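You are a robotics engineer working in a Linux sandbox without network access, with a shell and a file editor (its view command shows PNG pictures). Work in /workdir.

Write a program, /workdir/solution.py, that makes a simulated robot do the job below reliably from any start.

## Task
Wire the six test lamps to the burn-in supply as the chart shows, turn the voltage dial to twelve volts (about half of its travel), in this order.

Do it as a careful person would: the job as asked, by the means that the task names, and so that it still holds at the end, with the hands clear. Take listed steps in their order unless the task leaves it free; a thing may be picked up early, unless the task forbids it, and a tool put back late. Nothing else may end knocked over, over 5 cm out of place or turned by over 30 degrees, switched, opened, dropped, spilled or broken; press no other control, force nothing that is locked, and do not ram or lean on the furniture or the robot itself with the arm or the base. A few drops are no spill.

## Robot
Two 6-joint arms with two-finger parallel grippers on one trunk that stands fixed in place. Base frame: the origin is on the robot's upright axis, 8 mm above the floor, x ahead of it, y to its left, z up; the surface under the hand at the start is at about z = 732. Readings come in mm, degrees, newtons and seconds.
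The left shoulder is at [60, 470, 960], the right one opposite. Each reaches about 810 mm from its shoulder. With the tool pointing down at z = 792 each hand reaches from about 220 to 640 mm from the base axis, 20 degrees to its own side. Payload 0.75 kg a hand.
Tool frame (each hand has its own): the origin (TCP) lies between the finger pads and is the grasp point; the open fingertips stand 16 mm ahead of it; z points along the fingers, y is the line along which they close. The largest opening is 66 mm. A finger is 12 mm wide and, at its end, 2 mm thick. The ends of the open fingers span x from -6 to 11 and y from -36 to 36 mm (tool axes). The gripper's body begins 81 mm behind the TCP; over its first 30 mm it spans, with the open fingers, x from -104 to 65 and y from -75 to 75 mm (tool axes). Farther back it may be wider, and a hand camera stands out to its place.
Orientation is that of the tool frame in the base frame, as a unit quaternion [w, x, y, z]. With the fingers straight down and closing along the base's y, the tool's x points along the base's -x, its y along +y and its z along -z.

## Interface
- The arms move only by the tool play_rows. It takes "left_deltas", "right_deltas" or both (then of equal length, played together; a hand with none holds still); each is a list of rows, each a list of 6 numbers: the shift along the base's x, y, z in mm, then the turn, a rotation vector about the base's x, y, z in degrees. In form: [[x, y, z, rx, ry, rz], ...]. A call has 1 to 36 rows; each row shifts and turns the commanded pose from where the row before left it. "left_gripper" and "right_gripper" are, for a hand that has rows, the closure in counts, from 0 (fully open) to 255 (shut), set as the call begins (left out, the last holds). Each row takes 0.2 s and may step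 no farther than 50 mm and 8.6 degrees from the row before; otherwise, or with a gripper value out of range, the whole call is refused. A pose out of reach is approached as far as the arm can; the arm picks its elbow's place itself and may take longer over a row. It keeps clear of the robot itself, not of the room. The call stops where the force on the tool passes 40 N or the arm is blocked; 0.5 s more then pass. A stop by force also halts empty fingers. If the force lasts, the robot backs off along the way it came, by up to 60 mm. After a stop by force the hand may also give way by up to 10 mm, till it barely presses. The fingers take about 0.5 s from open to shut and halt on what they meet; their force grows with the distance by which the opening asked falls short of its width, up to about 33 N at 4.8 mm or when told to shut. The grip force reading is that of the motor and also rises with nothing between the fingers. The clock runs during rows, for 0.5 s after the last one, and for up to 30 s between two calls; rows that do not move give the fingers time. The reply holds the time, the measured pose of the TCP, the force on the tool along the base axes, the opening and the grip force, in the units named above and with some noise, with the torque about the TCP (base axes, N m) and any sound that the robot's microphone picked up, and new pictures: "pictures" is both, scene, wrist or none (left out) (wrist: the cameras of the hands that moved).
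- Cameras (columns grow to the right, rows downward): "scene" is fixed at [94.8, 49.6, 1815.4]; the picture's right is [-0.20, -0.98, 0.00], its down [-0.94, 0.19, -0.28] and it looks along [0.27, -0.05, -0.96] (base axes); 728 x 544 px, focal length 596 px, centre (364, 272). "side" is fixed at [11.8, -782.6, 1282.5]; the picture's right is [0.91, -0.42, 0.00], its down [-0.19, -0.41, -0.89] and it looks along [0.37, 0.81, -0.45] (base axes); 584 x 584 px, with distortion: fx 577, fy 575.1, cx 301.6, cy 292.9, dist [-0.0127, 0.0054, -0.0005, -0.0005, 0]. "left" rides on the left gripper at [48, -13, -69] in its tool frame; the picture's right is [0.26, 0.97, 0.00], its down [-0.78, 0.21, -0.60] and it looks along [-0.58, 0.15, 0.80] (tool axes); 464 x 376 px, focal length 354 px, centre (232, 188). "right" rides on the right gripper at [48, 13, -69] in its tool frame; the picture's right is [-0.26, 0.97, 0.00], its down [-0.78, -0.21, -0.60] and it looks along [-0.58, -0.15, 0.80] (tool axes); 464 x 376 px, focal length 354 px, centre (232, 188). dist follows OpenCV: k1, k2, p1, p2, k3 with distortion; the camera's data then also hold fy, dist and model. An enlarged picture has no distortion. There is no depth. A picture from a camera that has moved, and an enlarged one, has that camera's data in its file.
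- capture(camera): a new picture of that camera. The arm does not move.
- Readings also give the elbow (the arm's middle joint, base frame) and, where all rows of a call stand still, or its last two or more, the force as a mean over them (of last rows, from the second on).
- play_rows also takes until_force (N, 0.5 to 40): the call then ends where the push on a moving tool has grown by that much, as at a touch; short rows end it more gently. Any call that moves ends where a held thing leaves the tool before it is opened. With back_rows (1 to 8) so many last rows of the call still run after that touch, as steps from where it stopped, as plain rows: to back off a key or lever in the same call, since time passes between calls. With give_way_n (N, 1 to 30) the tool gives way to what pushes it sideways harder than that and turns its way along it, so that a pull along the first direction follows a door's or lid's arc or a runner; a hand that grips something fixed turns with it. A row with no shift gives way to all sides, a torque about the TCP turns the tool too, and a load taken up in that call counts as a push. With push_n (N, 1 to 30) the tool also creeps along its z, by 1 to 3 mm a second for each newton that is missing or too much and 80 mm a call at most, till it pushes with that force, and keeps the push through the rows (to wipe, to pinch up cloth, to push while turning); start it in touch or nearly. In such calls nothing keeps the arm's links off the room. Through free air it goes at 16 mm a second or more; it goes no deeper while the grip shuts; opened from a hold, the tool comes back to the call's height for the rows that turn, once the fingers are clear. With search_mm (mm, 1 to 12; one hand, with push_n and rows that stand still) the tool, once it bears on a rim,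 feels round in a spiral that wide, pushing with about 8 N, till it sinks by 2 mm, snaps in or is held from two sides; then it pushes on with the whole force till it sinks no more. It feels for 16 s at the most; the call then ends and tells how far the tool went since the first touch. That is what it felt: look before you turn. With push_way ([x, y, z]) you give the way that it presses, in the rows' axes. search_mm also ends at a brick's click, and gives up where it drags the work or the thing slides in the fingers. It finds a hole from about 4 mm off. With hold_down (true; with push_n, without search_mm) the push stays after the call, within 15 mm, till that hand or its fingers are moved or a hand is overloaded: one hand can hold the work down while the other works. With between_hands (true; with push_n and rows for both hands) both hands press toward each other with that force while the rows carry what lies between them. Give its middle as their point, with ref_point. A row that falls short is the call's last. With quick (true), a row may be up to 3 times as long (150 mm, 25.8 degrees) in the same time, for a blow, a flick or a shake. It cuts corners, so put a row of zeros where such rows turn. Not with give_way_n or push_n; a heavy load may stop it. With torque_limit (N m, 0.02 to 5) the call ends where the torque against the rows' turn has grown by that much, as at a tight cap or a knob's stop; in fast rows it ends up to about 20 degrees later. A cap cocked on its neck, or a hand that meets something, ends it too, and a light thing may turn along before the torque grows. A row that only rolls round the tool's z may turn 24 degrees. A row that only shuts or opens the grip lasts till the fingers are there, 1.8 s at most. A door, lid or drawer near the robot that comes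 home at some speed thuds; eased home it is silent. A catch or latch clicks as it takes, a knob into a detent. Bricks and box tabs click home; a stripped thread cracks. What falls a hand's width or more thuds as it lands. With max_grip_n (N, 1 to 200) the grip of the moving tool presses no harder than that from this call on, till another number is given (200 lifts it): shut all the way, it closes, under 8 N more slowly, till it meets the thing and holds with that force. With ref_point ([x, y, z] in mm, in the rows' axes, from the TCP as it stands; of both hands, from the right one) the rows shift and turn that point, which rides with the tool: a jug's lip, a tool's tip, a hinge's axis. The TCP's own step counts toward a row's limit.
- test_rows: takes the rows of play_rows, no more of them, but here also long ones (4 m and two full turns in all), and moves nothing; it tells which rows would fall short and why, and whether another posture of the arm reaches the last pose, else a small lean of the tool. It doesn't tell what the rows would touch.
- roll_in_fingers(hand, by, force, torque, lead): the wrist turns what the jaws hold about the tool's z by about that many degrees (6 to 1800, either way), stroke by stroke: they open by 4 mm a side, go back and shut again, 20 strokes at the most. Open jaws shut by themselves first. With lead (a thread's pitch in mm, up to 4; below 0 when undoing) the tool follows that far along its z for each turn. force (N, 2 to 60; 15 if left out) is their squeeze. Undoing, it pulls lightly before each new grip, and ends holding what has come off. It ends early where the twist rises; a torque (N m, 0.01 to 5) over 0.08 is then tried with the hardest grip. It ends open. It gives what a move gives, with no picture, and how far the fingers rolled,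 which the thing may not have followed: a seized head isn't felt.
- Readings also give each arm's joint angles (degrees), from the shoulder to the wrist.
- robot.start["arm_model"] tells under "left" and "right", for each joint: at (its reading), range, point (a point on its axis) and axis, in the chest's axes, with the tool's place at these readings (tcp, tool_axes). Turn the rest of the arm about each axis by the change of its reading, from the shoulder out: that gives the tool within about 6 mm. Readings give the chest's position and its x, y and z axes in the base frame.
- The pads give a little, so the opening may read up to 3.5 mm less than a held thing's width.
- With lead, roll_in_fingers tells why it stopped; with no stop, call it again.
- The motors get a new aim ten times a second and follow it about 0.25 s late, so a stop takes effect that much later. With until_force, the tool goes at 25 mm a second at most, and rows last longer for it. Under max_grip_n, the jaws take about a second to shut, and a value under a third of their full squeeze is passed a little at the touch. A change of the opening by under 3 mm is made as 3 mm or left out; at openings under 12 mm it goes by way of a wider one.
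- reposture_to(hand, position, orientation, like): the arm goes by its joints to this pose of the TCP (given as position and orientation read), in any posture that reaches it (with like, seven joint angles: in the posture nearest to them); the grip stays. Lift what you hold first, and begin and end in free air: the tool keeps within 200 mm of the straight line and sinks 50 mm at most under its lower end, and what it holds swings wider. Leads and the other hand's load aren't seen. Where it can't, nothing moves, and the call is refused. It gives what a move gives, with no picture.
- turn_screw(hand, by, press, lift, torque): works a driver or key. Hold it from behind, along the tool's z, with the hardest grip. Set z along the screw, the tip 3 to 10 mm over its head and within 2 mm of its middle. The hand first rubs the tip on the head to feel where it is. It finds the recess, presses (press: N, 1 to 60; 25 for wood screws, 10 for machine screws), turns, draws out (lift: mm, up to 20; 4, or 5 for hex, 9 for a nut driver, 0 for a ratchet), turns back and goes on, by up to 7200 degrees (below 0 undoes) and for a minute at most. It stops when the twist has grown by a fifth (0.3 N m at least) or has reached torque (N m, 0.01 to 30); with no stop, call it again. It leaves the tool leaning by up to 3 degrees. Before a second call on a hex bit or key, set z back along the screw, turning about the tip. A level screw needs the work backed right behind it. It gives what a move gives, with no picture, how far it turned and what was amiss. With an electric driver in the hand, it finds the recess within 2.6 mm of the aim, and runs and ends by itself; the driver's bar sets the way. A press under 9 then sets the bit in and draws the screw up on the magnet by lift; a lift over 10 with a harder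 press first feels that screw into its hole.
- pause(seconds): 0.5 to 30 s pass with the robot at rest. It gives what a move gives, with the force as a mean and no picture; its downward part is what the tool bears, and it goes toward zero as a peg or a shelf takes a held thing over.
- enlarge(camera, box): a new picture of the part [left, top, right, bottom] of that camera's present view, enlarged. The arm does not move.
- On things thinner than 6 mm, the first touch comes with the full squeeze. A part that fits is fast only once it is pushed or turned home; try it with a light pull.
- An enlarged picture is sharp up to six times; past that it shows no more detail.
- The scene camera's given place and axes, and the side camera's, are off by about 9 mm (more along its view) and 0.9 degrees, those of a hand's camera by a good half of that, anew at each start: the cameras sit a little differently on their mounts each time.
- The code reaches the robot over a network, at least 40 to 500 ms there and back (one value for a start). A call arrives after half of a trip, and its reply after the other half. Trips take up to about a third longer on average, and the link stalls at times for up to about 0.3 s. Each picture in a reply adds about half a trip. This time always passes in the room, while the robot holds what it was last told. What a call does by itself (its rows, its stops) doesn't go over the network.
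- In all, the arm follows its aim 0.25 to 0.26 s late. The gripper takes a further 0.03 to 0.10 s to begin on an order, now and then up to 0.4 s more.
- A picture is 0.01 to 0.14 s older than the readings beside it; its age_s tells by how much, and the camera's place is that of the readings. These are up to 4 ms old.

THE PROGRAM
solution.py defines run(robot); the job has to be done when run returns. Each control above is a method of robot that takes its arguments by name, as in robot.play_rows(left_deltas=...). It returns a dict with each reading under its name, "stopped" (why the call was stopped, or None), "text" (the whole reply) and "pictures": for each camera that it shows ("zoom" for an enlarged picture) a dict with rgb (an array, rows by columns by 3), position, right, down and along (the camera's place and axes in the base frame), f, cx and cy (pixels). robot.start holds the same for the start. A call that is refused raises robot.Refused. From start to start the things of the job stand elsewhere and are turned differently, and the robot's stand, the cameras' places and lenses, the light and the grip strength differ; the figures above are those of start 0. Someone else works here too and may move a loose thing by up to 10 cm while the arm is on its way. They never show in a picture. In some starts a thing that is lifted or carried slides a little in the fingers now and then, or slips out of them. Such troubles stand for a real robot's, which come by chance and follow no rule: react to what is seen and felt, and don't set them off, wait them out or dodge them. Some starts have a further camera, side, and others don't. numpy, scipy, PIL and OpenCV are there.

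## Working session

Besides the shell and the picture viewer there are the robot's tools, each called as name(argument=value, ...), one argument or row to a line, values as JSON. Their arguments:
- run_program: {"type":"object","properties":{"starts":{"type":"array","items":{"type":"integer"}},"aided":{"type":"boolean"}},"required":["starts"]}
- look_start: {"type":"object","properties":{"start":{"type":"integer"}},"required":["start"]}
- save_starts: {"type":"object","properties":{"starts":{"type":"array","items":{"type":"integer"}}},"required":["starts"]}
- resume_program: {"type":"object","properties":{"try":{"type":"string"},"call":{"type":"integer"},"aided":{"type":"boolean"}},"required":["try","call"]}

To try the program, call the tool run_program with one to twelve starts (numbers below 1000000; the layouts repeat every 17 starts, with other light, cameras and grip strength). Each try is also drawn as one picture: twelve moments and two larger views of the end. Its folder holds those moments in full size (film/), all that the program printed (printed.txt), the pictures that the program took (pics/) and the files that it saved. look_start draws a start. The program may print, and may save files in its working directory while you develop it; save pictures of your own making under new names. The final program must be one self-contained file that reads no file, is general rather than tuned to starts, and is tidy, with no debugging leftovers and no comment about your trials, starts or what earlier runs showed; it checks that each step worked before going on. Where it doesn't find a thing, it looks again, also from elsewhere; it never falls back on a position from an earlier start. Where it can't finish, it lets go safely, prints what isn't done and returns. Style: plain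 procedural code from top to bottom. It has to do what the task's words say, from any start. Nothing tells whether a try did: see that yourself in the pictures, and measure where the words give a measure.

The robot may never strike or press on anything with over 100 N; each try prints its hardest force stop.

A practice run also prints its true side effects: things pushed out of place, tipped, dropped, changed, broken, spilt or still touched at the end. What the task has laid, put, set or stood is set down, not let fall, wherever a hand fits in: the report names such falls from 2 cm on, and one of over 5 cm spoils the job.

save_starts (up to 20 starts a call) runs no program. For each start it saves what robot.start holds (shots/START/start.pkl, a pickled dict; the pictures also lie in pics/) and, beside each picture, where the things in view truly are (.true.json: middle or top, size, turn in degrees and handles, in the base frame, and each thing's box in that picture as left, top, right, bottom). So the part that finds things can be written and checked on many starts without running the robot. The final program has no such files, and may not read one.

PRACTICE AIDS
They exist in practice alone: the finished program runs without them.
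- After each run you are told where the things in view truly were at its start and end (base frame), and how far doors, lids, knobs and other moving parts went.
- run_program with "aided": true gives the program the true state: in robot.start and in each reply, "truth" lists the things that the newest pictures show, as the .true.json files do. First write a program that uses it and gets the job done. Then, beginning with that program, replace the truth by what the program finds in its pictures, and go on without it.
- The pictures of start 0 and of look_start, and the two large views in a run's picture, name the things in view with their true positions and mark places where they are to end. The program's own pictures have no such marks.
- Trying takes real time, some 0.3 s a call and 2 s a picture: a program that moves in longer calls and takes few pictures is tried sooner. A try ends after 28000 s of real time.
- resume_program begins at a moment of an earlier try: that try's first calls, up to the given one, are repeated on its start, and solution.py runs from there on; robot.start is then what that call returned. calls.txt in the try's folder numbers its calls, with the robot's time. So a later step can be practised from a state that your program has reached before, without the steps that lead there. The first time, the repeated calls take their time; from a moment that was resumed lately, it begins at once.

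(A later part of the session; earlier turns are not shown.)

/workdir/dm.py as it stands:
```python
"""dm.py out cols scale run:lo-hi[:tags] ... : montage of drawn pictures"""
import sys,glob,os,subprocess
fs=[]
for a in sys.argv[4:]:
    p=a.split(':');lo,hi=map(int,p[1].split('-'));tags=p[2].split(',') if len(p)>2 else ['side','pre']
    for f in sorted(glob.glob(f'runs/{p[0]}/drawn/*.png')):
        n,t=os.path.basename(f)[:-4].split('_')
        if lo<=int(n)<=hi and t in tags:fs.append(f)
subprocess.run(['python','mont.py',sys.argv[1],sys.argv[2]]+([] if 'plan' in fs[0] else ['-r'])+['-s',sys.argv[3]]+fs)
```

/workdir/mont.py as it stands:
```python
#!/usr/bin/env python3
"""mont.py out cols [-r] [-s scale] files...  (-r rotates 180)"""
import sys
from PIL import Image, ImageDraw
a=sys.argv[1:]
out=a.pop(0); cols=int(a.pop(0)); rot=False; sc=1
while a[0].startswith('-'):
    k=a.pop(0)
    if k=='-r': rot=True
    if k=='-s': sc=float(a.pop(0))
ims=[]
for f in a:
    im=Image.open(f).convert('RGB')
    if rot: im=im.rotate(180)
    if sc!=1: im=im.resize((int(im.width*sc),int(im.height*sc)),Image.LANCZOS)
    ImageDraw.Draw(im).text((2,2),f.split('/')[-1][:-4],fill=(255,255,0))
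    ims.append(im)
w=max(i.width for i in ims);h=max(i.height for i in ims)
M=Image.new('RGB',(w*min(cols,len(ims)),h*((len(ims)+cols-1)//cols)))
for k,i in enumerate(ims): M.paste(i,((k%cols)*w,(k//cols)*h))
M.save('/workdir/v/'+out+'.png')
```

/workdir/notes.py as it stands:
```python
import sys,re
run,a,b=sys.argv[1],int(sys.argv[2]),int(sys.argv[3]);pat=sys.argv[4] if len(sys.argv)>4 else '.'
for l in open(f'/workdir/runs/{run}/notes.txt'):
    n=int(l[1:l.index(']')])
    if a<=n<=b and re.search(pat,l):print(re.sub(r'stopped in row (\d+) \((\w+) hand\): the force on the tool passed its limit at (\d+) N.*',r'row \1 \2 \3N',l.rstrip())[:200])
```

```bash
cd /workdir; for s in 1 3 5 7 8 9 10 13; do echo "== $s"; python notes.py 013_start$s 0 42 'both| at |insert' | cut -c1-120; done; cat > pins2.py <<'E'
import sys,re
for run in sys.argv[1:]:
  print('==',run,end='')
  for l in open(f'runs/{run}/notes.txt'):
    w=l.split();v=[float(x) for x in re.findall(r'-?\d+\.\d*',l[l.index(']'):])]
    if w[1]=='own':print(f"\n{w[0]} m{v[-7]:.0f} d({v[-6]:.1f},{v[-4]:.1f},p{v[-2]:.0f})",end=' ')
    if w[1]=='pin':print(f"{v[0]:.1f},{v[1]:.1f},{v[2]:.1f}@{v[9]:.0f}",end=' S' if 'snap' in l else ' ')
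    if w[1]=='STOPPED':print('X',end=' ')
  print()
E
python pins2.py 013_start1 013_start5 013_start7 013_start8 013_start13 013_start9
```

```text
== 1
[32] both [89.8 91.1] [ 1.5 0.2 -0.4 -0.7 -1.2 0.5]
[36] at [-0.9 -0.6 1.1 -0. 0.3 -0.3] 23.00
[38] insert 0.00 0 [ 0. 0. -0.] [ 33.9 38.8 98.1 -25.1 31.5 50. ]
== 3
[32] both [87.2 96.7] [-6.7 -4.5 -0.9 0.4 -0.5 -2. ]
[36] at [ 0.3 -0.3 -0.3 -0.1 -0.2 0.2] 22.90
[38] insert 0.00 0 [0. 0. 0.] [-18.1 37.7 94.9 4.6 32.3 -14.1]
== 5
[32] both [61. 75.5] [-1.7 0.8 -0.9 4.9 -0.9 4.8]
[36] at [ 0. 0.9 -0.7 -0. -0.2 -0.3] 23.00
[38] insert 7.01 -16 [0. 0. 0.] [-55.1 63. 55.3 32.9 33.4 -83.3]
== 7
[32] both [68.7 67.2] [-0.1 -0.1 -0.1 -0.1 0.1 4. ]
[35] at [-0.1 0.1 -0.3 -0.1 0.2 0. ] 23.00
[37] insert 4.55 -16 [ 0. -0. -0.] [-54.4 59.4 59.3 10.7 38.1 -68.1]
== 8
[32] both [78.9 96.5] [-1.6 -0.9 -0. 0.7 0.7 -0.2]
[36] at [ 0.6 0.1 1.1 -0.1 -0.3 -0.1] 22.40
[38] insert 0.00 0 [ 0. -0. 0.] [-54.6 46.5 83.4 25.5 40.5 -72. ]
== 9
[32] both [68.9 94.5] [-1.3 1.8 -1.1 0.7 1.4 1.1]
[35] at [ 0.4 0.6 0.8 0.2 -0.2 -0. ] 22.60
[37] insert 0.29 0 [0. 0. 0.] [ 42.1 31.8 108.8 -30.8 28.9 66.6]
== 10
[32] both [86.7 93.3] [-0.2 4.6 0.2 1.4 0.3 4.1]
[35] at [-0.7 0.3 -0.7 0.1 -0.3 0. ] 22.90
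[37] insert 0.00 0 [ 0. -0. 0.] [-44. 43.6 85.7 24.5 39.2 -57.3]
== 13
[32] both [62.2 74.2] [-0.5 0.2 -1.5 3.3 -0.6 0.3]
[35] at [-0.2 0.8 -0.2 0. -0.3 0.2] 23.00
[37] insert 9.54 -24 [0. 0. 0.] [-49. 63.8 53.8 13.4 27.7 -73.4]
== 013_start1
[43] m88 d(0.4,0.1,p0) -0.2,0.2,-0.3@0 1.8,0.6,-0.0@0 2.5,0.4,-0.4@4 4.8,-0.1,0.0@5 6.8,-0.2,-0.3@15 10.5,-0.1,-0.3@23 S
[63] m89 d(0.0,0.2,p-0) -0.2,-0.4,-0.1@0 -0.8,-1.1,-2.7@0 1.0,-1.2,-2.5@4 0.9,-0.5,-3.1@5 3.6,-0.3,0.7@6 5.6,-0.4,-1.1@6 6.3,-0.6,-0.8@15 10.6,-0.4,-1.0@23 S
[85] m87 d(-0.2,0.7,p-4) 0.6,-0.5,0.3@0 0.3,-0.8,-0.8@0 1.7,-2.4,-1.9@4 3.0,-1.0,-1.5@5 3.7,-0.0,-1.6@6 4.1,-0.8,-1.6@6 5.2,-0.5,0.0@7 6.2,-0.1,0.3@15 7.3,0.3,0.0@23 X 8.2,-0.8,-0.2@31 X 10.9,-0.8,-0.6@39 S
[112] m88 d(-1.8,-0.4,p1) 0.0,-0.1,-0.3@0 1.0,-0.1,-0.4@0 2.3,-0.1,0.1@4 3.9,-0.3,0.5@5 4.5,-0.1,-0.8@6 5.3,0.0,-1.0@15 10.0,-0.2,-1.0@23 S
[135] m87 d(0.2,0.3,p-2) 0.1,-0.3,-0.6@0 0.1,-0.3,-0.6@0 1.5,-0.8,-1.2@4 2.4,-0.4,-0.2@5 4.8,0.6,-0.7@6 5.5,0.7,-0.6@15 10.5,0.7,-0.5@23 S
[157] m87 d(0.1,0.2,p-1) 0.8,1.5,-0.0@0 1.2,1.2,0.9@0 1.3,1.3,0.7@4 1.4,1.4,0.5@5 2.8,0.2,0.2@6 5.0,-0.6,-1.7@6 6.9,-0.5,-1.5@15 X 7.5,-1.0,-1.8@23 X 7.8,-1.1,-2.1@31 X 8.9,-1.0,-2.1@39 
[182] m92 d(-2.0,1.7,p-9) 0.2,-0.3,-0.3@0 0.8,0.2,-0.3@0 2.3,1.0,0.1@4 2.5,1.0,-0.1@5 3.4,0.3,0.3@6 4.1,-0.1,-1.1@6 2.2,-0.9,-1.7@7 2.9,-0.5,-2.5@12 
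== 013_start5
[43] m77 d(0.3,-0.1,p1) 1.0,-0.1,0.2@0 1.2,0.1,0.2@0 2.7,0.4,-0.2@4 4.2,-0.2,-0.4@5 4.7,0.3,-1.2@6 5.0,0.0,-1.3@15 X 8.4,0.3,-1.2@23 X 10.6,0.3,-1.0@31 S
[67] m79 d(-0.3,0.2,p-1) 0.6,-0.8,0.8@0 1.1,-1.1,0.6@0 1.2,-1.5,-0.3@4 3.1,0.5,-1.1@5 4.4,0.9,-1.5@6 5.2,0.5,-1.6@15 X 6.1,1.1,-1.8@23 10.0,0.2,-1.6@31 S
[92] m77 d(-0.3,0.1,p-2) -0.4,-0.4,-0.0@0 0.3,0.1,-4.5@0 0.4,-0.2,-5.0@4 0.7,0.1,-4.1@5 2.7,-1.4,-1.2@6 3.9,-1.0,-0.5@6 4.4,-0.7,1.4@7 5.6,-1.8,1.0@15 X 6.1,-1.4,1.1@23 X 7.5,-1.5,1.1@31 X 8.3,-1.4,0.8@39 X 
[119] m81 d(-0.5,0.1,p0) -0.2,-1.8,1.5@0 0.8,-2.7,0.7@0 1.8,-1.4,0.1@4 3.3,-0.3,-0.7@5 4.2,-0.3,-0.3@6 4.2,-0.0,-0.6@6 4.6,0.1,-1.0@7 5.1,-0.4,-1.1@15 X 6.3,-0.5,-1.2@23 X 6.9,-0.4,-0.8@31 X 10.4,-0.3,-1.1@39 S
[146] m77 d(-0.0,0.2,p-1) 0.5,-0.1,0.2@0 1.0,-0.0,-0.0@0 2.3,0.2,-0.3@4 3.5,-0.7,-0.7@5 3.9,-0.4,-0.5@6 4.3,-0.3,-0.6@6 5.0,-0.2,-1.5@7 5.7,-0.4,-1.7@15 6.8,-1.0,-1.7@23 X 7.1,-0.4,-1.6@31 X 7.9,-0.8,-2.2@39 
[173] m83 d(-0.6,0.7,p-3) 0.9,-0.1,0.4@0 1.1,-0.3,0.5@0 2.2,0.7,-1.1@4 3.5,1.0,-2.4@5 4.7,1.5,-1.9@6 5.9,1.1,-2.5@15 X 9.9,1.7,-2.0@23 S
[196] m86 d(-0.7,-0.0,p-2) 0.2,0.5,-0.0@0 1.5,-1.0,-0.3@0 2.1,-0.8,-0.4@4 2.6,-0.6,-0.9@5 4.2,-0.5,-1.3@6 4.6,-0.5,-2.3@6 4.8,-0.8,-2.4@15 X 8.1,-0.5,-2.0@23 8.8,-1.5,-2.2@31 SX X X 
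[220] m84 d(-0.2,0.6,p-5) -0.6,-1.9,2.0@0 0.3,-3.0,2.9@0 0.3,-3.3,2.4@4 0.3,-3.4,-0.2@5 0.3,-0.4,-5.9@6 3.9,0.5,-1.9@6 4.8,0.6,-1.9@7 5.3,0.2,-1.8@15 X 6.5,0.3,-1.9@23 X 10.1,0.4,-2.0@31 SX 
== 013_start7
[42] m83 d(2.6,-0.1,p-2) 0.7,-2.3,1.5@0 0.8,-2.5,1.7@0 3.2,-0.2,1.0@4 4.3,0.7,-0.3@5 4.7,0.7,-0.9@6 6.7,0.5,-1.3@15 X 7.5,0.2,-1.1@23 X 7.7,0.1,-1.3@31 X 10.9,0.2,-1.5@39 S
[67] m86 d(-0.2,0.1,p-1) 0.6,-0.7,1.1@0 1.7,-0.5,1.4@0 2.1,-0.8,0.5@4 4.0,1.4,-1.5@5 4.7,1.5,-2.6@6 6.5,1.4,-3.1@15 7.5,1.4,-3.2@23 X 11.2,1.3,-2.9@31 S
[91] m88 d(-0.4,0.1,p-2) -0.0,0.2,-0.7@0 0.4,0.0,0.7@0 2.0,0.4,1.2@4 3.8,0.3,-1.2@5 3.8,0.5,-0.6@6 4.1,-0.0,-1.7@6 4.6,-0.4,-2.8@7 5.5,-0.0,-2.7@15 6.8,-0.3,-3.0@23 X 7.6,-1.0,-2.7@31 X 10.2,-0.6,-3.2@39 SX X X 
[121] m86 d(-0.4,0.6,p-2) 0.6,-0.7,0.9@0 0.5,-0.7,0.9@0 2.3,2.1,-2.1@4 3.6,1.4,-2.4@5 3.8,0.8,-2.2@6 4.3,0.7,-1.9@6 6.0,1.1,-2.1@15 X 7.0,0.6,-2.2@23 X 9.3,0.8,-2.1@31 X 10.8,0.9,-2.6@39 S
[148] m80 d(0.0,0.4,p-2) -0.1,0.4,0.3@0 1.3,0.2,-0.1@0 3.1,0.4,-0.1@4 3.7,0.2,-1.2@5 5.1,0.7,-1.3@6 6.6,0.7,-1.5@15 X 7.1,0.6,-1.5@23 X 9.9,0.7,-1.3@31 SX 
[173] m82 d(-0.0,0.3,p-3) 0.6,-0.2,0.1@0 1.4,-0.5,0.2@0 1.5,-0.9,-0.1@4 1.6,-1.6,-0.5@5 3.0,2.3,-1.8@6 5.3,3.0,-2.9@6 X 6.7,3.1,-2.9@15 X 7.1,3.0,-3.4@23 X 7.1,3.2,-3.4@31 X 9.2,3.2,-3.7@39 X 
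== 013_start8
[43] m77 d(-0.5,1.1,p-1) 0.1,-0.4,0.2@0 1.9,-0.9,-0.3@0 2.5,-0.5,-0.3@4 3.6,-0.4,-0.9@5 4.8,-0.0,-0.6@6 6.2,0.1,-0.7@15 10.7,0.8,-0.8@23 S
[65] m78 d(-0.1,-0.3,p-0) -0.5,-0.4,-0.3@0 1.1,-1.9,1.3@0 1.9,-1.3,0.0@4 3.1,0.2,-0.9@5 4.4,-0.1,-1.7@6 5.4,0.0,-1.7@15 10.5,0.3,-1.7@23 S
[89] m81 d(0.0,0.0,p-0) 0.0,0.6,0.2@0 1.5,-0.0,0.9@0 2.4,-0.6,0.7@4 2.8,-0.5,-0.4@5 4.1,-0.3,-1.3@6 4.6,0.2,-1.7@6 5.8,0.3,-1.9@15 8.8,0.7,-1.9@23 X 10.5,0.1,-1.6@31 S
[115] m72 d(-0.4,0.9,p-4) -0.1,0.1,-0.5@0 1.4,-1.3,0.4@0 1.9,-1.2,0.1@4 3.1,0.1,-0.2@5 4.1,0.4,-0.9@6 4.7,0.6,-1.9@6 5.2,0.7,-2.0@15 10.6,0.9,-2.0@23 S
[139] m74 d(0.1,0.2,p-3) -0.0,-0.6,-0.1@0 1.0,1.3,-2.6@0 1.4,1.8,-1.9@4 2.8,1.3,-0.9@5 3.7,1.0,-1.2@6 4.0,1.1,-1.9@6 4.7,1.3,-3.7@7 5.7,1.4,-3.3@15 7.3,1.6,-3.8@23 X 7.2,1.1,-3.6@31 X 7.2,1.4,-3.7@39 
[164] m68 d(-0.1,1.1,p-8) 0.0,0.6,-0.3@0 -0.7,1.5,-1.7@0 1.2,3.1,-1.5@4 3.5,0.1,-1.1@5 3.7,-0.4,-1.1@6 3.9,-0.5,-1.0@6 4.1,-0.4,-1.6@7 5.5,-0.4,-1.9@12 5.4,-0.2,-1.9@15 6.9,-0.2,-2.0@23 X 7.3,-0.8,-1.9@31 X 7.1,-0.7,-1.8@39 
== 013_start13
[42] m92 d(-1.8,-1.1,p-0) -0.9,0.4,-0.8@0 0.3,-0.3,0.1@0 2.1,-0.3,0.0@4 2.5,-0.8,-0.2@5 4.0,-0.9,-0.1@6 3.8,-0.3,0.3@6 4.3,-0.5,-0.1@7 5.1,-0.2,-0.3@15 X 6.2,-1.3,-0.2@23 X 9.1,-1.4,-0.4@31 SX 
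[69] m88 d(-0.3,0.1,p-2) 0.2,-0.3,0.5@0 1.0,-1.0,0.0@0 1.7,-1.0,0.1@4 2.9,-1.7,-0.5@5 3.2,-1.4,-0.0@6 2.9,-1.3,0.2@6 4.0,-1.1,0.5@7 4.4,-0.5,0.6@12 4.6,-0.4,0.7@15 5.6,-0.3,0.7@23 X 6.6,-1.8,0.8@31 X 7.7,-1.7,0.8@39 X 
[98] m87 d(-0.3,-0.1,p1) 0.1,-0.0,-0.1@0 0.5,-0.3,-0.2@0 1.0,-0.7,-0.3@4 1.8,-0.6,-0.3@5 4.1,-0.6,-0.6@6 4.3,-0.7,-1.7@6 5.2,-0.3,-1.9@15 X 6.1,-1.3,-1.6@23 X 6.4,-1.1,-1.7@31 X 6.5,-1.2,-1.7@39 
[122] m84 d(0.6,0.9,p-6) -0.5,0.4,-1.6@0 -0.1,-0.0,-1.9@0 2.5,-0.2,-0.8@4 2.9,-0.7,-1.7@5 3.0,-0.1,-0.7@6 3.0,-0.2,-0.9@6 1.8,1.1,-2.3@7 5.4,-0.6,-0.8@12 5.3,-0.4,-0.8@15 X 6.4,-1.3,-0.6@23 X 9.1,-1.5,-0.5@31 X 10.3,-1.4,-0.8@39 SX X 
[150] m90 d(-1.2,0.3,p-3) 0.5,0.4,-0.4@0 0.4,-1.1,0.9@0 1.9,-2.1,1.1@4 2.6,-1.3,-0.6@5 2.7,-1.4,-0.6@6 2.2,-0.6,-0.2@6 0.2,1.8,-5.1@7 0.5,2.4,-4.6@12 X 
[172] m90 d(-0.4,-0.0,p-1) -0.2,-0.1,-0.6@0 0.1,-0.9,-0.2@0 1.3,-1.4,0.7@4 2.4,-2.1,1.3@5 3.1,-2.1,1.5@6 4.0,-2.2,1.0@6 3.8,-1.7,1.3@7 4.4,-1.5,1.3@12 4.7,-1.4,1.2@15 X 5.6,-2.7,1.3@23 X 9.5,-3.0,1.4@31 SX X 
== 013_start9
[42] m87 d(-0.2,0.8,p-1) -0.3,-0.3,0.1@0 -1.3,-1.5,-2.7@0 2.8,-1.2,-0.9@4 3.5,-0.5,-0.1@5 4.4,-0.5,-1.2@6 6.0,-0.6,-1.1@15 10.6,-0.6,-1.4@23 S
[64] m88 d(-0.0,-0.3,p-1) 0.1,-0.2,-0.2@0 0.3,-1.2,-1.7@0 2.4,-2.2,-1.6@4 3.6,-1.8,-1.1@5 4.6,-2.0,-2.0@6 6.6,-1.7,-1.8@15 10.8,-2.1,-2.0@23 S
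[85] m86 d(0.2,-0.4,p-1) -0.7,0.5,-0.7@0 -2.0,-1.9,-1.3@0 2.5,-1.4,-0.9@4 3.0,-2.1,-1.2@5 3.4,-2.4,-1.5@6 3.8,-2.6,-3.1@6 3.0,-1.4,-2.6@7 6.3,-3.0,-0.3@12 6.4,-3.0,-0.3@15 7.9,-3.1,-0.4@23 X 7.9,-3.4,-0.5@31 X 11.2,-4.0,-1.3@39 S
[113] m91 d(-1.9,-0.6,p2) 0.4,-0.3,-0.2@0 1.4,0.5,-0.2@0 3.0,-0.8,-1.1@4 3.9,-1.7,-1.4@5 5.3,-2.0,-1.5@6 6.7,-2.2,-1.7@15 10.8,-2.0,-1.9@23 S
[135] m90 d(0.2,-0.2,p0) -0.8,-0.1,-0.3@0 1.5,0.3,0.3@0 1.6,0.3,0.2@4 1.7,0.3,-0.9@5 4.9,-3.0,-2.4@6 8.4,-2.9,-2.5@15 11.1,-3.4,-2.5@23 S
[158] m89 d(-0.0,-0.3,p0) -0.4,0.2,-0.3@0 0.3,-2.6,-1.5@0 2.4,-2.6,-1.2@4 3.1,-3.1,-1.5@5 3.4,-3.1,-1.7@6 3.2,-3.1,-1.8@6 2.7,1.7,-1.2@7 2.6,2.5,-0.5@12 
[181] m80 d(-0.6,0.7,p-8) 0.1,0.3,0.3@0 1.8,1.0,0.1@0 1.8,0.9,-0.1@4 1.9,0.6,-0.3@5 3.7,-2.8,-2.0@6 5.9,-3.1,-2.9@6 7.5,-3.1,-2.7@15 11.2,-3.3,-2.7@23 S
[203] m79 d(0.0,0.1,p-0) 1.6,1.0,0.1@0 2.0,0.6,0.1@0 1.9,-0.4,0.7@4 2.1,0.5,0.0@5 2.2,0.2,0.0@6 3.3,-3.1,-0.8@6 5.6,-4.2,-3.1@7 7.7,-4.1,-3.3@15 11.6,-4.5,-3.2@23 S
```

```bash
cd /workdir && python dm.py a 4 0.9 013_start9:40-44:own 013_start9:200-204:own 013_start8:160-165:own 013_start13:170-173:own ; python dm.py b 4 0.9 013_start9:40-44:obs 013_start9:200-204:obs 013_start8:160-165:obs 013_start13:170-173:obs; python -c "
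import cv2,numpy as np
a,b=cv2.imread('v/a.png'),cv2.imread('v/b.png');w=min(a.shape[1],b.shape[1]);cv2.imwrite('v/a.png',np.vstack([a[:,:w],b[:,:w]]))"; python notes.py 013_start9 0 300 'own' | cut -c1-90; for s in 1 5 13; do python notes.py 013_start$s 24 49 'off' | cut -c1-75; done
```

```text
[42] own 29 29 [-0.2 -0.6 0.4] obs 241 242 [ 0.5 -0.6 1.4] plug [87.3] [-0.2 -0.6 0.8 -0. 
[64] own 40 40 [-0.1 -0.6 0.3] obs 221 222 [-0.2 -0.5 1.2] plug [87.6] [-0. -0.6 -0.3 0. -
[85] own 41 41 [-0.1 -0.4 0.2] obs 225 226 [ 0.1 -0.2 1.1] plug [86.4] [ 0.2 -0.4 -0.4 -0.
[113] own 40 40 [-0.1 -0.4 0.3] obs 203 205 [-0.3 -0.3 0.7] plug [90.7] [-1.9 -0.4 -0.6 0.
[135] own 42 42 [ 0. -0.3 0.3] obs 217 218 [-0.3 -0.4 0.9] plug [90.1] [ 0.2 -0.3 -0.2 0. 
[158] own 43 43 [-0. -0.3 0.3] obs 212 215 [-0.3 -0.6 0.9] plug [89.2] [-0. -0.3 -0.3 0. 0
[181] own 41 41 [ 0. -0.1 0.5] obs 217 218 [ 0.4 -0.9 2.2] plug [79.9] [-0.6 -0.1 0.7 -0. 
[203] own 43 43 [-0.1 0. 0.2] obs 191 192 [-0.1 -0.5 1. ] plug [79.1] [ 0. -0. 0.1 -0. -0.
[24] off left [ 2.8 -3.4 4. ] [ 1.1 0.8 -1.6] [-3.6 0.9 -3.6]
[24] off right [3.7 6.1 5.9] [-1.5 1.2 -2.3] [ 3.4 0. -2.8]
[29] off right [-3.1 -4.3 -1.8] [-0.3 -0.4 1.2] [0. 2.9 0.9]
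[31] off right [-1.6 0.2 -3.9] [ 0.6 2.3 -3.2] [-0. 2.2 0.5]
[33] off right [ 0.2 -2.1 -3.8] [-0.1 0.8 -0.7] [-1.1 -0.8 3.2]
[34] off right [-0.8 -0.4 -0.9] [-0. -0.2 0.5] [-0.1 -0. 0.6]
[35] off right [1.4 0.9 3.6] [ 0. -0.6 0.5] [-0.2 0.6 -0.2]
[36] off right [-0.8 -0.6 1.1] [-0.1 -0.1 -0. ] [-0. 0.6 -0.5]
[38] off right [ 0.7 2.6 -4.6] [ 0.2 1.3 -1.6] [-0. -1.4 -0.8]
[39] off right [-0.9 -0.2 7.6] [-0.9 -1. -0.9] [-0.7 3.4 -1.3]
[40] off left [ -2.8 5.5 -14. ] [0.2 0.1 2.6] [ 0.7 6.2 -7.2]
[44] off right [-0.3 -0.3 -0.8] [-0.1 0.1 -0. ] [ 0.6 2.1 -1.4]
[45] off right [ 1.1 -1.4 0.5] [-0.3 0. -0.3] [-0.4 0.6 -1.2]
[46] off right [-1. -0.1 -0.4] [ 0.1 -0. 0.2] [-0.1 0.5 -0.8]
[47] off right [-0.2 1.2 -0.5] [0.2 0. 0.1] [-0.4 0.5 -1.1]
[48] off right [-0.2 0.2 -0.3] [-0. 0. 0.] [-0.5 0. -0.1]
[24] off left [ 5.2 -5.3 7.1] [ 1.3 0.9 -2.3] [-4.1 1.1 -3.7]
[24] off right [4. 3.6 5.3] [-1.4 0.6 -1.7] [ 3.4 0. -2.4]
[29] off left [-4. 3.1 -0.2] [ 0. -0.9 1.5] [0. 3.4 1.4]
[31] off left [-2.5 1. -3.2] [-0.3 1.4 -1.1] [0. 2.8 0.1]
[33] off left [ 1.2 -1. 0.1] [-0.1 0.5 -0.8] [1.5 0.1 1.2]
[34] off left [-0.2 0.1 0.1] [ 0. -0.1 0.1] [ 0.3 -0. 1.1]
[35] off left [0.7 1.1 0.5] [ 0.3 -0.3 0.2] [0.3 0.3 0.6]
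[36] off left [ 0.1 0.8 -0.7] [-0. 0.2 0. ] [-0.3 0. 0.2]
[38] off left [ 1.3 -2.2 -2.7] [-0.1 0.8 -0.9] [ 0. -1.9 -0.5]
[39] off left [-1.9 4.4 -7.3] [ 0.8 0.3 -0.1] [ 0.7 3.1 -2.1]
[40] off right [-5.7 -1.5 -2.8] [-0.2 0. 0.9] [ 0.9 2.4 -1.1]
[44] off left [-0.4 -0.3 -0.2] [-0.1 0.1 0. ] [-0.5 1.4 -2.9]
[45] off left [ 0.6 -0.9 0.2] [ 0.1 0.1 -0.2] [ 0.6 0.8 -1.8]
[46] off left [ 0.2 0.2 -1. ] [ 0. 0.2 -0.2] [ 0.3 0.7 -1.3]
[47] off left [ 0. -0.1 -0.1] [-0. 0.1 -0.1] [ 0.3 0.4 -1. ]
[48] off left [0.7 0.5 0.8] [ 0. -0. -0.2] [0.3 0. 0.1]
[49] off left [-0.6 -1.4 0.3] [-0.1 0.1 -0.2] [-0. 0. 0.2]
[24] off left [ 3.2 -3.9 6.2] [ 1.6 0.6 -1.8] [-3.7 0.7 -3.2]
[24] off right [3.5 3.3 6.3] [-1.2 0.2 -1.4] [ 4.7 0.5 -3.2]
[29] off left [-0.8 3.3 0.6] [ 0. -0.4 0.3] [0. 3.8 1.5]
[31] off left [-3.1 -1.3 -1. ] [-0.9 1.2 -1.3] [0. 2.9 0.3]
[33] off left [-0.2 1.1 -1.1] [ 0.3 -0. 0.2] [2.1 0.6 1.5]
[34] off left [0.6 0.2 0.9] [-0. -0.1 -0. ] [0.1 0.5 0.3]
[35] off left [-0.3 0.7 -0.2] [ 0. -0.1 0.3] [0.2 0.6 0.5]
[37] off left [ 2.6 -2.2 -3.7] [-0.1 1. -1. ] [ 0. -2.1 -0.5]
[38] off left [-1. 4.8 -7.5] [ 0.8 0.5 -0.3] [ 0.8 3.1 -2. ]
[39] off right [-6.5 -2.8 -5.8] [-0.2 -0. 1.4] [-1.1 5. -4.8]
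[43] off left [ 0.6 -1.4 -0.9] [-0. 0.3 -0.3] [-0. 1.2 -3.5]
[44] off left [-0.1 0.2 0.8] [ 0.1 -0.3 0.5] [ 0.5 0.5 -1.4]
[45] off left [-1.4 -0.6 -0.5] [-0.2 -0. 0.2] [ 0.3 1. -1.9]
[46] off left [ 1.2 0.4 -0.2] [ 0.1 0.3 -0.8] [ 0.5 0.6 -1.4]
[47] off left [-0.5 0.1 -0.7] [ 0. 0.1 -0.2] [0. 0. 0.1]
[48] off left [ 0.9 -2.4 1.3] [-0.1 0. -0. ] [-0. 0. -0.1]
[49] off left [-0.9 0.4 -0.8] [-0.1 -0.1 0.3] [ 0.1 0. -0.1]
```

View /workdir/v/a.png

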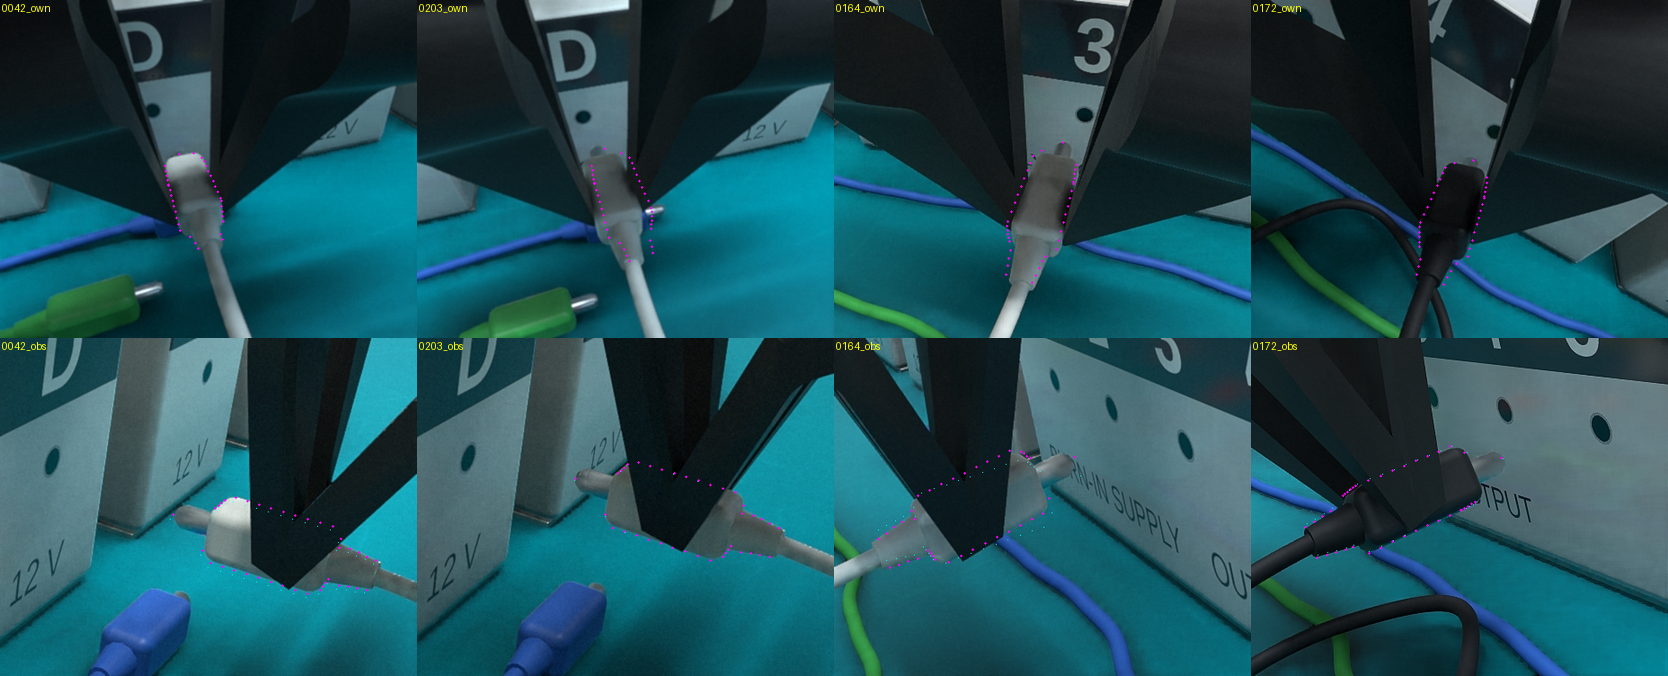

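```bash
cd /workdir && ls && wc -l src/*.py && cat src/a_base.py src/b_arm.py
```

```text
__pycache__
build.py
cal.pkl
cal2.pkl
dev.py
dm.py
e.py
ed.py
empty.py
hooks.py
jobs.pkl
kin.py
lib.py
mont.py
notes.py
pf.py
pics
pins.py
pins2.py
pl.py
runs
servo.py
shots
solution.py
src
src_012
start0
t1.py
t2.py
t3.py
t4.py
t5.py
t6.py
t7.py
t8.py
t9.py
tiles.pkl
tr.py
v
vis.py
x1.py
x2.py
x3.py
  155 src/a_base.py
  204 src/b_arm.py
  217 src/c_rig.py
  132 src/d_plug.py
   87 src/e_start.py
  174 src/f_plan.py
  283 src/g_skill.py
    7 src/z_run.py
 1259 total
"""Wires the six test lamps to the burn-in supply, then sets its dial to twelve volts.

Lengths are in mm and poses are 4x4 matrices. Places are in the bench frame unless said
otherwise: its origin lies on the bench under the middle of the supply's front face, x points
into that face, y to the left and z up. A plug's own frame has its origin in the middle of its
body and x along its pin.
"""
from types import SimpleNamespace

import cv2
import numpy as np
from numpy.linalg import inv, norm
from scipy.optimize import least_squares
from scipy.spatial.transform import Rotation
import sys; sys.path.insert(0, '/workdir'); from hooks import *  #DEV

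X, Y, Z = np.eye(3)

# The wiring chart: each lead's colour, with its lamp holder and its socket on the supply.
CHART = {"red": "A2", "yellow": "B4", "blue": "C1", "white": "D3", "green": "E6", "black": "F5"}

# The rig: the supply and the lamp holders are screwed down in one row.
SOCKET_Y = {"A": 390., "B": 295., "C": 200., "D": -200., "E": -295., "F": -390.,
            "1": 105., "2": 63., "3": 21., "4": -21., "5": -63., "6": -105.}
SOCKET_Z, SOCKET_RADIUS = 45., 3.3
FACE_FOOT, BAND_FOOT, BAND_TOP, BOX_TOP = 5.1, 58.1, 85.45, 87.
FACES = [(0., 138.4)] + [(SOCKET_Y[name], 31.4) for name in "ABCDEF"]
BENCH_FRONT, USUAL_HEIGHT = -245., 738.

# A plug, measured from the middle of its body.
PLUG_HALF = np.array([14., 6.5, 6.5])
PIN_END = 24.
# A pin that has got this far past the front of a box is in the bore of its socket.
BORE_DEPTH = 4.3

# The tool's frame is taken between the ends of the fingers; this is their place from the TCP.
FINGERTIPS = np.array([3.5, 0., 16.5])
STILL = [0.] * 6


# ---------------------------------------------------------------- geometry

def unit(vectors):
    return vectors / np.maximum(norm(vectors, axis=-1, keepdims=True), 1e-9)


def grid(*axes):
    """Every combination of the axes' values, one to a row."""
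    return np.stack(np.meshgrid(*axes, indexing="ij"), -1).reshape(-1, len(axes)).astype(float)


def spin(axis, angle):
    """Rotation matrices about the coordinate axis with this index."""
    i, j = (axis + 1) % 3, (axis + 2) % 3
    matrix = np.zeros(np.shape(angle) + (3, 3))
    matrix[..., axis, axis] = 1
    matrix[..., i, i] = matrix[..., j, j] = np.cos(angle)
    matrix[..., j, i], matrix[..., i, j] = np.sin(angle), -np.sin(angle)
    return matrix


def turn(vector):
    return Rotation.from_rotvec(vector).as_matrix()


def turn_between(first, second):
    """The rotation vector that takes the first pose's axes to the second's."""
    return Rotation.from_matrix(second[..., :3, :3] @ first[..., :3, :3].swapaxes(-1, -2)).as_rotvec()


def frame(position=(0, 0, 0), rotation=np.eye(3)):
    pose = np.zeros(np.broadcast_shapes(np.shape(position)[:-1], np.shape(rotation)[:-2]) + (4, 4))
    pose[..., :3, :3], pose[..., :3, 3], pose[..., 3, 3] = rotation, position, 1
    return pose


def place(pose):
    return pose[..., :3, 3]


def shifted(pose, shift):
    return frame(shift) @ pose


def transform(pose, points):
    return np.asarray(points, float) @ pose[..., :3, :3].swapaxes(-1, -2) + pose[..., None, :3, 3]


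def difference(first, second):
    """Shift and rotation vector from the first pose to the second."""
    return np.concatenate([place(second) - place(first), turn_between(first, second)], -1)


def heading(pose):
    return np.arctan2(pose[..., 1, 0], pose[..., 0, 0])


def attitude(yaw, tilt, roll=0.):
    """Tool axes: fingers down, tilted forward, rolled sideways, then turned (degrees)."""
    return spin(2, np.radians(yaw)) @ spin(0, np.radians(roll)) @ spin(1, np.radians(180 - tilt))


# ---------------------------------------------------------------- pictures

def reported_pose(picture):
    axes = np.transpose([picture["right"], picture["down"], picture["along"]])
    return frame(picture["position"], Rotation.from_matrix(axes).as_matrix())


def make_view(picture, pose):
    """A picture with its camera's pose; `clear` marks the pixels that the robot does not cover."""
    rgb = np.ascontiguousarray(picture["rgb"], np.uint8)
    return SimpleNamespace(rgb=rgb, pose=pose, focal=picture["f"], clear=np.ones(rgb.shape[:2], np.float32),
                           centre=np.array([picture["cx"], picture["cy"]]) - .5)


def reposed(view, pose):
    return SimpleNamespace(**{**vars(view), "pose": pose})


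def project(view, points):
    local = (np.asarray(points, float) - place(view.pose)) @ view.pose[:3, :3]
    return local[..., :2] / np.maximum(local[..., 2:], 1.) * view.focal + view.centre


def sample(image, pixels):
    """The image's values at these pixels; zero outside it."""
    count = pixels.size // 2
    table = np.zeros((count // 1024 + 1, 1024, 2), np.float32)
    table.reshape(-1, 2)[:count] = pixels.reshape(-1, 2)
    values = cv2.remap(image, table, None, cv2.INTER_LINEAR, borderMode=cv2.BORDER_CONSTANT)
    return values.reshape((-1,) + image.shape[2:])[:count].reshape(pixels.shape[:-1] + image.shape[2:])


def hide(view, points):
    """Marks what a convex thing with these corners covers."""
    cv2.fillConvexPoly(view.clear, cv2.convexHull(project(view, points).astype(np.int32)), 0)


def blurred(image, sigma):
    return cv2.GaussianBlur(image.astype(np.float32), (0, 0), sigma)


def ramp(values, zero, one):
    return np.clip((values - zero) / (one - zero), 0, 1)


def enlarge(job, camera, view, points):
    """An enlarged view of these points, from a camera that has not moved since it took the view."""
    pixels, size = project(view, points), np.array(view.rgb.shape[1::-1])
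    low = np.clip(pixels.min(0), 0, size - 40)
    high = np.clip(pixels.max(0), low + 40, size)
    reply = job.robot.enlarge(camera=camera, box=[int(edge) for edge in (*low, *high)])
    return make_view(reply["pictures"]["zoom"], view.pose)


# ---------------------------------------------------------------- arms

# How far each joint's aim has to lead it before friction lets it go.
DEAD_BAND = np.radians([.15, 1.05, .33, .1, .15, .15])
# Give of each joint under load, in radians for a N mm.
GIVE = np.radians(1e-3) / np.array([2.4, 7.7, 6.1, 3., 4.2, 2.])
# Spread of an arm's unknowns: joint offsets, sag of four joints, shift and turn of its camera.
ERROR_SPREAD = np.array([.02] * 3 + [.06] * 3 + [.03] * 4 + [6.] * 3 + [.01] * 3)


def read_pose(reply, name):
    w, x, y, z = reply[name + "_orientation"]
    return frame(reply[name + "_position"], Rotation.from_quat([x, y, z, w]).as_matrix())


def make_arm(start, name, side):
    model = start["arm_model"][name]
    chain = np.array([model["point"][1], model["point"][3], model["point"][5], model["tcp"]])
    tool = read_pose(start, name) @ frame(FINGERTIPS)
    arm = SimpleNamespace(name=name, side=side, shoulder=chain[0] + start["chest position"],
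                          links=norm(np.diff(chain, axis=0), axis=1), lead=np.zeros(6),
                          error=np.zeros(len(ERROR_SPREAD)), sightings=[], finger_fit=None,
                          mount=inv(tool) @ reported_pose(start["pictures"][name]))
    read_arm(arm, start)
    return arm


def read_arm(arm, reply):
    arm.joints = inverse_kinematics(arm, read_pose(reply, arm.name))
    arm.width = reply[arm.name + "_width"]
    arm.force = np.array(reply.get(arm.name + "_mean force", reply[arm.name + "_wrist_force"]))


def kinematics(arm, joints):
    """The TCP's pose in the base frame."""
    waist, shoulder, elbow, roll, pitch, twist = np.moveaxis(joints, -1, 0)
    upper = spin(2, waist) @ spin(1, shoulder)
    fore = upper @ spin(1, elbow)
    hand = fore @ spin(2, roll) @ spin(1, pitch) @ spin(2, twist)
    reach = sum(length * link[..., 2] for length, link in zip(arm.links, (upper, fore, hand)))
    return frame(arm.shoulder + reach, hand)


def inverse_kinematics(arm, pose):
    """The joints for a pose in the base frame; the elbow is straight if it is out of reach."""
    upper, fore, hand = arm.links
    x, y, z = np.moveaxis(place(pose) - hand * pose[..., :3, 2] - arm.shoulder, -1, 0)
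    waist = np.arctan2(y, x)
    elbow = np.arccos(np.clip((x * x + y * y + z * z - upper ** 2 - fore ** 2) / (2 * upper * fore), -1, 1))
    shoulder = np.arctan2(np.hypot(x, y), z) - np.arctan2(fore * np.sin(elbow), upper + fore * np.cos(elbow))
    wrist = spin(1, -shoulder - elbow) @ spin(2, -waist) @ pose[..., :3, :3]
    return np.stack([waist, shoulder, elbow, np.arctan2(wrist[..., 1, 2], wrist[..., 0, 2]),
                     np.arccos(np.clip(wrist[..., 2, 2], -1, 1)),
                     np.arctan2(wrist[..., 2, 1], -wrist[..., 2, 0])], -1)


def joint_errors(arm, joints):
    """How far the joints truly stand from their readings: an offset, and sag under the arm's weight."""
    nudged = joints[..., None, :] + np.eye(6) * 1e-4
    lever = (kinematics(arm, nudged)[..., 2, 3] - kinematics(arm, joints)[..., None, 2, 3]) / 1e-4
    return arm.error[:6] + np.r_[0, arm.error[6:10], 0] * lever / 500


def bench_pose(job):
    return frame(job.bench[:3], spin(2, job.bench[3]))


def tool_pose(job, arm, joints=None):
    """Where the tool truly is at these readings, or at the present ones."""
    joints = arm.joints if joints is None else joints
    return inv(bench_pose(job)) @ kinematics(arm, joints + joint_errors(arm, joints)) @ frame(FINGERTIPS)


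def joints_for(job, arm, pose):
    """The readings at which the tool truly has this pose."""
    true = inverse_kinematics(arm, bench_pose(job) @ pose @ frame(-FINGERTIPS))
    return true - joint_errors(arm, true - joint_errors(arm, true))


def comfort(joints):
    """Degrees left before a joint's end, a straight elbow or a straight wrist."""
    low, high = [-160, -80, 20, -160, 14, -168], [160, 78, 160, 160, 120, 168]
    return np.minimum(np.degrees(joints) - low, high - np.degrees(joints)).min(-1)


def camera_mount(arm):
    return frame(place(arm.mount) + arm.error[10:13], turn(arm.error[13:]) @ arm.mount[:3, :3])


def closure(opening):
    """The gripper's counts for an opening."""
    return int(np.clip(round(255 * (1 - opening / 66)), 0, 255))


def route(arm, start, end, step):
    """Joints along a straight line of the tool, with the wrist turning evenly."""
    first, last = kinematics(arm, start), kinematics(arm, end)
    count = int(max(norm(place(last) - place(first)) / step, norm(turn_between(first, last)) / .11,
                    np.abs(end - start).max() / .16)) + 1
    poses = kinematics(arm, np.linspace(start, end, count + 1))
    poses[:, :3, 3] = np.linspace(place(first), place(last), count + 1)
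    return list(inverse_kinematics(arm, poses[1:]))


def rows_between(arm, first, second, least=1):
    row = difference(kinematics(arm, first), kinematics(arm, second))
    row[3:] = np.degrees(row[3:])
    parts = max(least, int(max(norm(row[:3]) / 48, norm(row[3:]) / 8.3)) + 1)
    return [(row / parts).tolist()] * parts


def rows_along(arm, path):
    """Rows that take the joints along the path, each joint led by its dead band; and the last lead."""
    rows, joints, lead = [], arm.joints, arm.lead
    for following in path:
        aim = joints + lead
        change = following - joints
        turning = (np.abs(change) > 4e-4) & (np.sign(change) * lead < DEAD_BAND - .002)
        joints, lead = following, np.where(turning, np.sign(change) * DEAD_BAND, lead)
        rows += rows_between(arm, aim, joints + lead)
    return rows, lead


def remaining_lead(arm, path, lead):
    """The lead after a path: a joint that has followed its aim has stopped near the edge of its dead band."""
    lag = path[-1] + lead - arm.joints
    moved = np.maximum(np.abs(arm.joints - path[0]), np.ptp(path, axis=0) - .03)
    slid = ramp(moved, .001, .003) * ramp(moved, -.03, .015)
    return np.clip(lag + slid * (lead - lag), -DEAD_BAND - .001, DEAD_BAND + .001)


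def send(job, rows, **options):
    """Plays rows, given by the arms' names, and takes the readings; tells why it stopped, if it did."""
    job.reply = job.robot.play_rows(**{name + "_deltas": deltas for name, deltas in rows.items()}, **options)
    for arm in job.arms:
        read_arm(arm, job.reply)
    return job.reply["stopped"]


def play(job, paths, **options):
    """Plays joint paths, given as (arm, path) pairs, together; tells why it stopped, if it did."""
    plans = [(arm, [arm.joints, *path], *rows_along(arm, path)) for arm, path in paths]
    count = max(len(rows) for _, _, rows, _ in plans) + 2
    for first in range(0, count, 36):
        part = {arm.name: (rows + [STILL] * count)[first:min(first + 36, count)] for arm, _, rows, _ in plans}
        stopped = send(job, part, **options)
        if stopped:
            break
    for arm, path, _, lead in plans:
        arm.lead = np.zeros(6) if stopped else remaining_lead(arm, path, lead)
        off = place(kinematics(arm, arm.joints)) - place(kinematics(arm, path[-1]))  #DEV
        note('      off', arm.name, off, np.degrees(arm.joints - path[-1])[:3], np.degrees(path[-1] - path[-2])[:3])  #DEV
    return stopped


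def nudge(job, arm, *changes):
    """Shifts the joints' aim by each change in turn, whether or not they follow; tells why it stopped, if it did."""
    aims = np.cumsum([arm.joints + arm.lead, *changes], 0)
    rows = [row for first, second in zip(aims, aims[1:]) for row in rows_between(arm, first, second)]
    stopped = send(job, {arm.name: rows + [STILL]})
    arm.lead = np.zeros(6) if stopped else aims[-1] - arm.joints
    return stopped


def set_opening(job, arm, opening):
    send(job, {arm.name: [STILL] * 4}, **{arm.name + "_gripper": closure(opening)})


def path_through(job, arm, poses, step=40.):
    path = [arm.joints]
    for pose in poses:
        path += route(arm, path[-1], joints_for(job, arm, pose), step)
    return path[1:]


def move(job, arm, *poses, step=40., opening=None, **options):
    """Takes the tool through these poses."""
    if opening is not None:
        options[arm.name + "_gripper"] = closure(opening)
    return play(job, [(arm, path_through(job, arm, poses, step))], **options)


def jacobian(job, arm, offset):
    """How a frame that rides with the tool shifts and turns with each joint."""
    nudged = tool_pose(job, arm, arm.joints + np.eye(6) * 1e-4)
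    return difference(tool_pose(job, arm) @ offset, nudged @ offset).T / 1e-4


def joint_steps(slopes, wishes, shoulder=True):
    """Joint changes for small shifts and turns, shifts first; without the stiff shoulder they are finer."""
    weights = np.array([1, 1, 1, 25, 25, 25])
    return (wishes * weights) @ np.linalg.pinv(weights[:, None] * slopes * [1, shoulder, 1, 1, 1, 1]).T


def settle(job, arm, target, offset=np.eye(4), tolerance=.6, tries=3):
    """Corrects what friction has left, for a frame that rides with the tool; the shoulder rests if it can."""
    for _ in range(tries):
        miss = difference(tool_pose(job, arm) @ offset, target)
        slopes = jacobian(job, arm, offset)
        change = joint_steps(slopes, miss, abs(joint_steps(slopes, miss)[1]) > .01)
        if norm(miss[:3]) < tolerance or np.abs(change).max() > .3 or play(job, [(arm, [arm.joints + change])]):
            return
```

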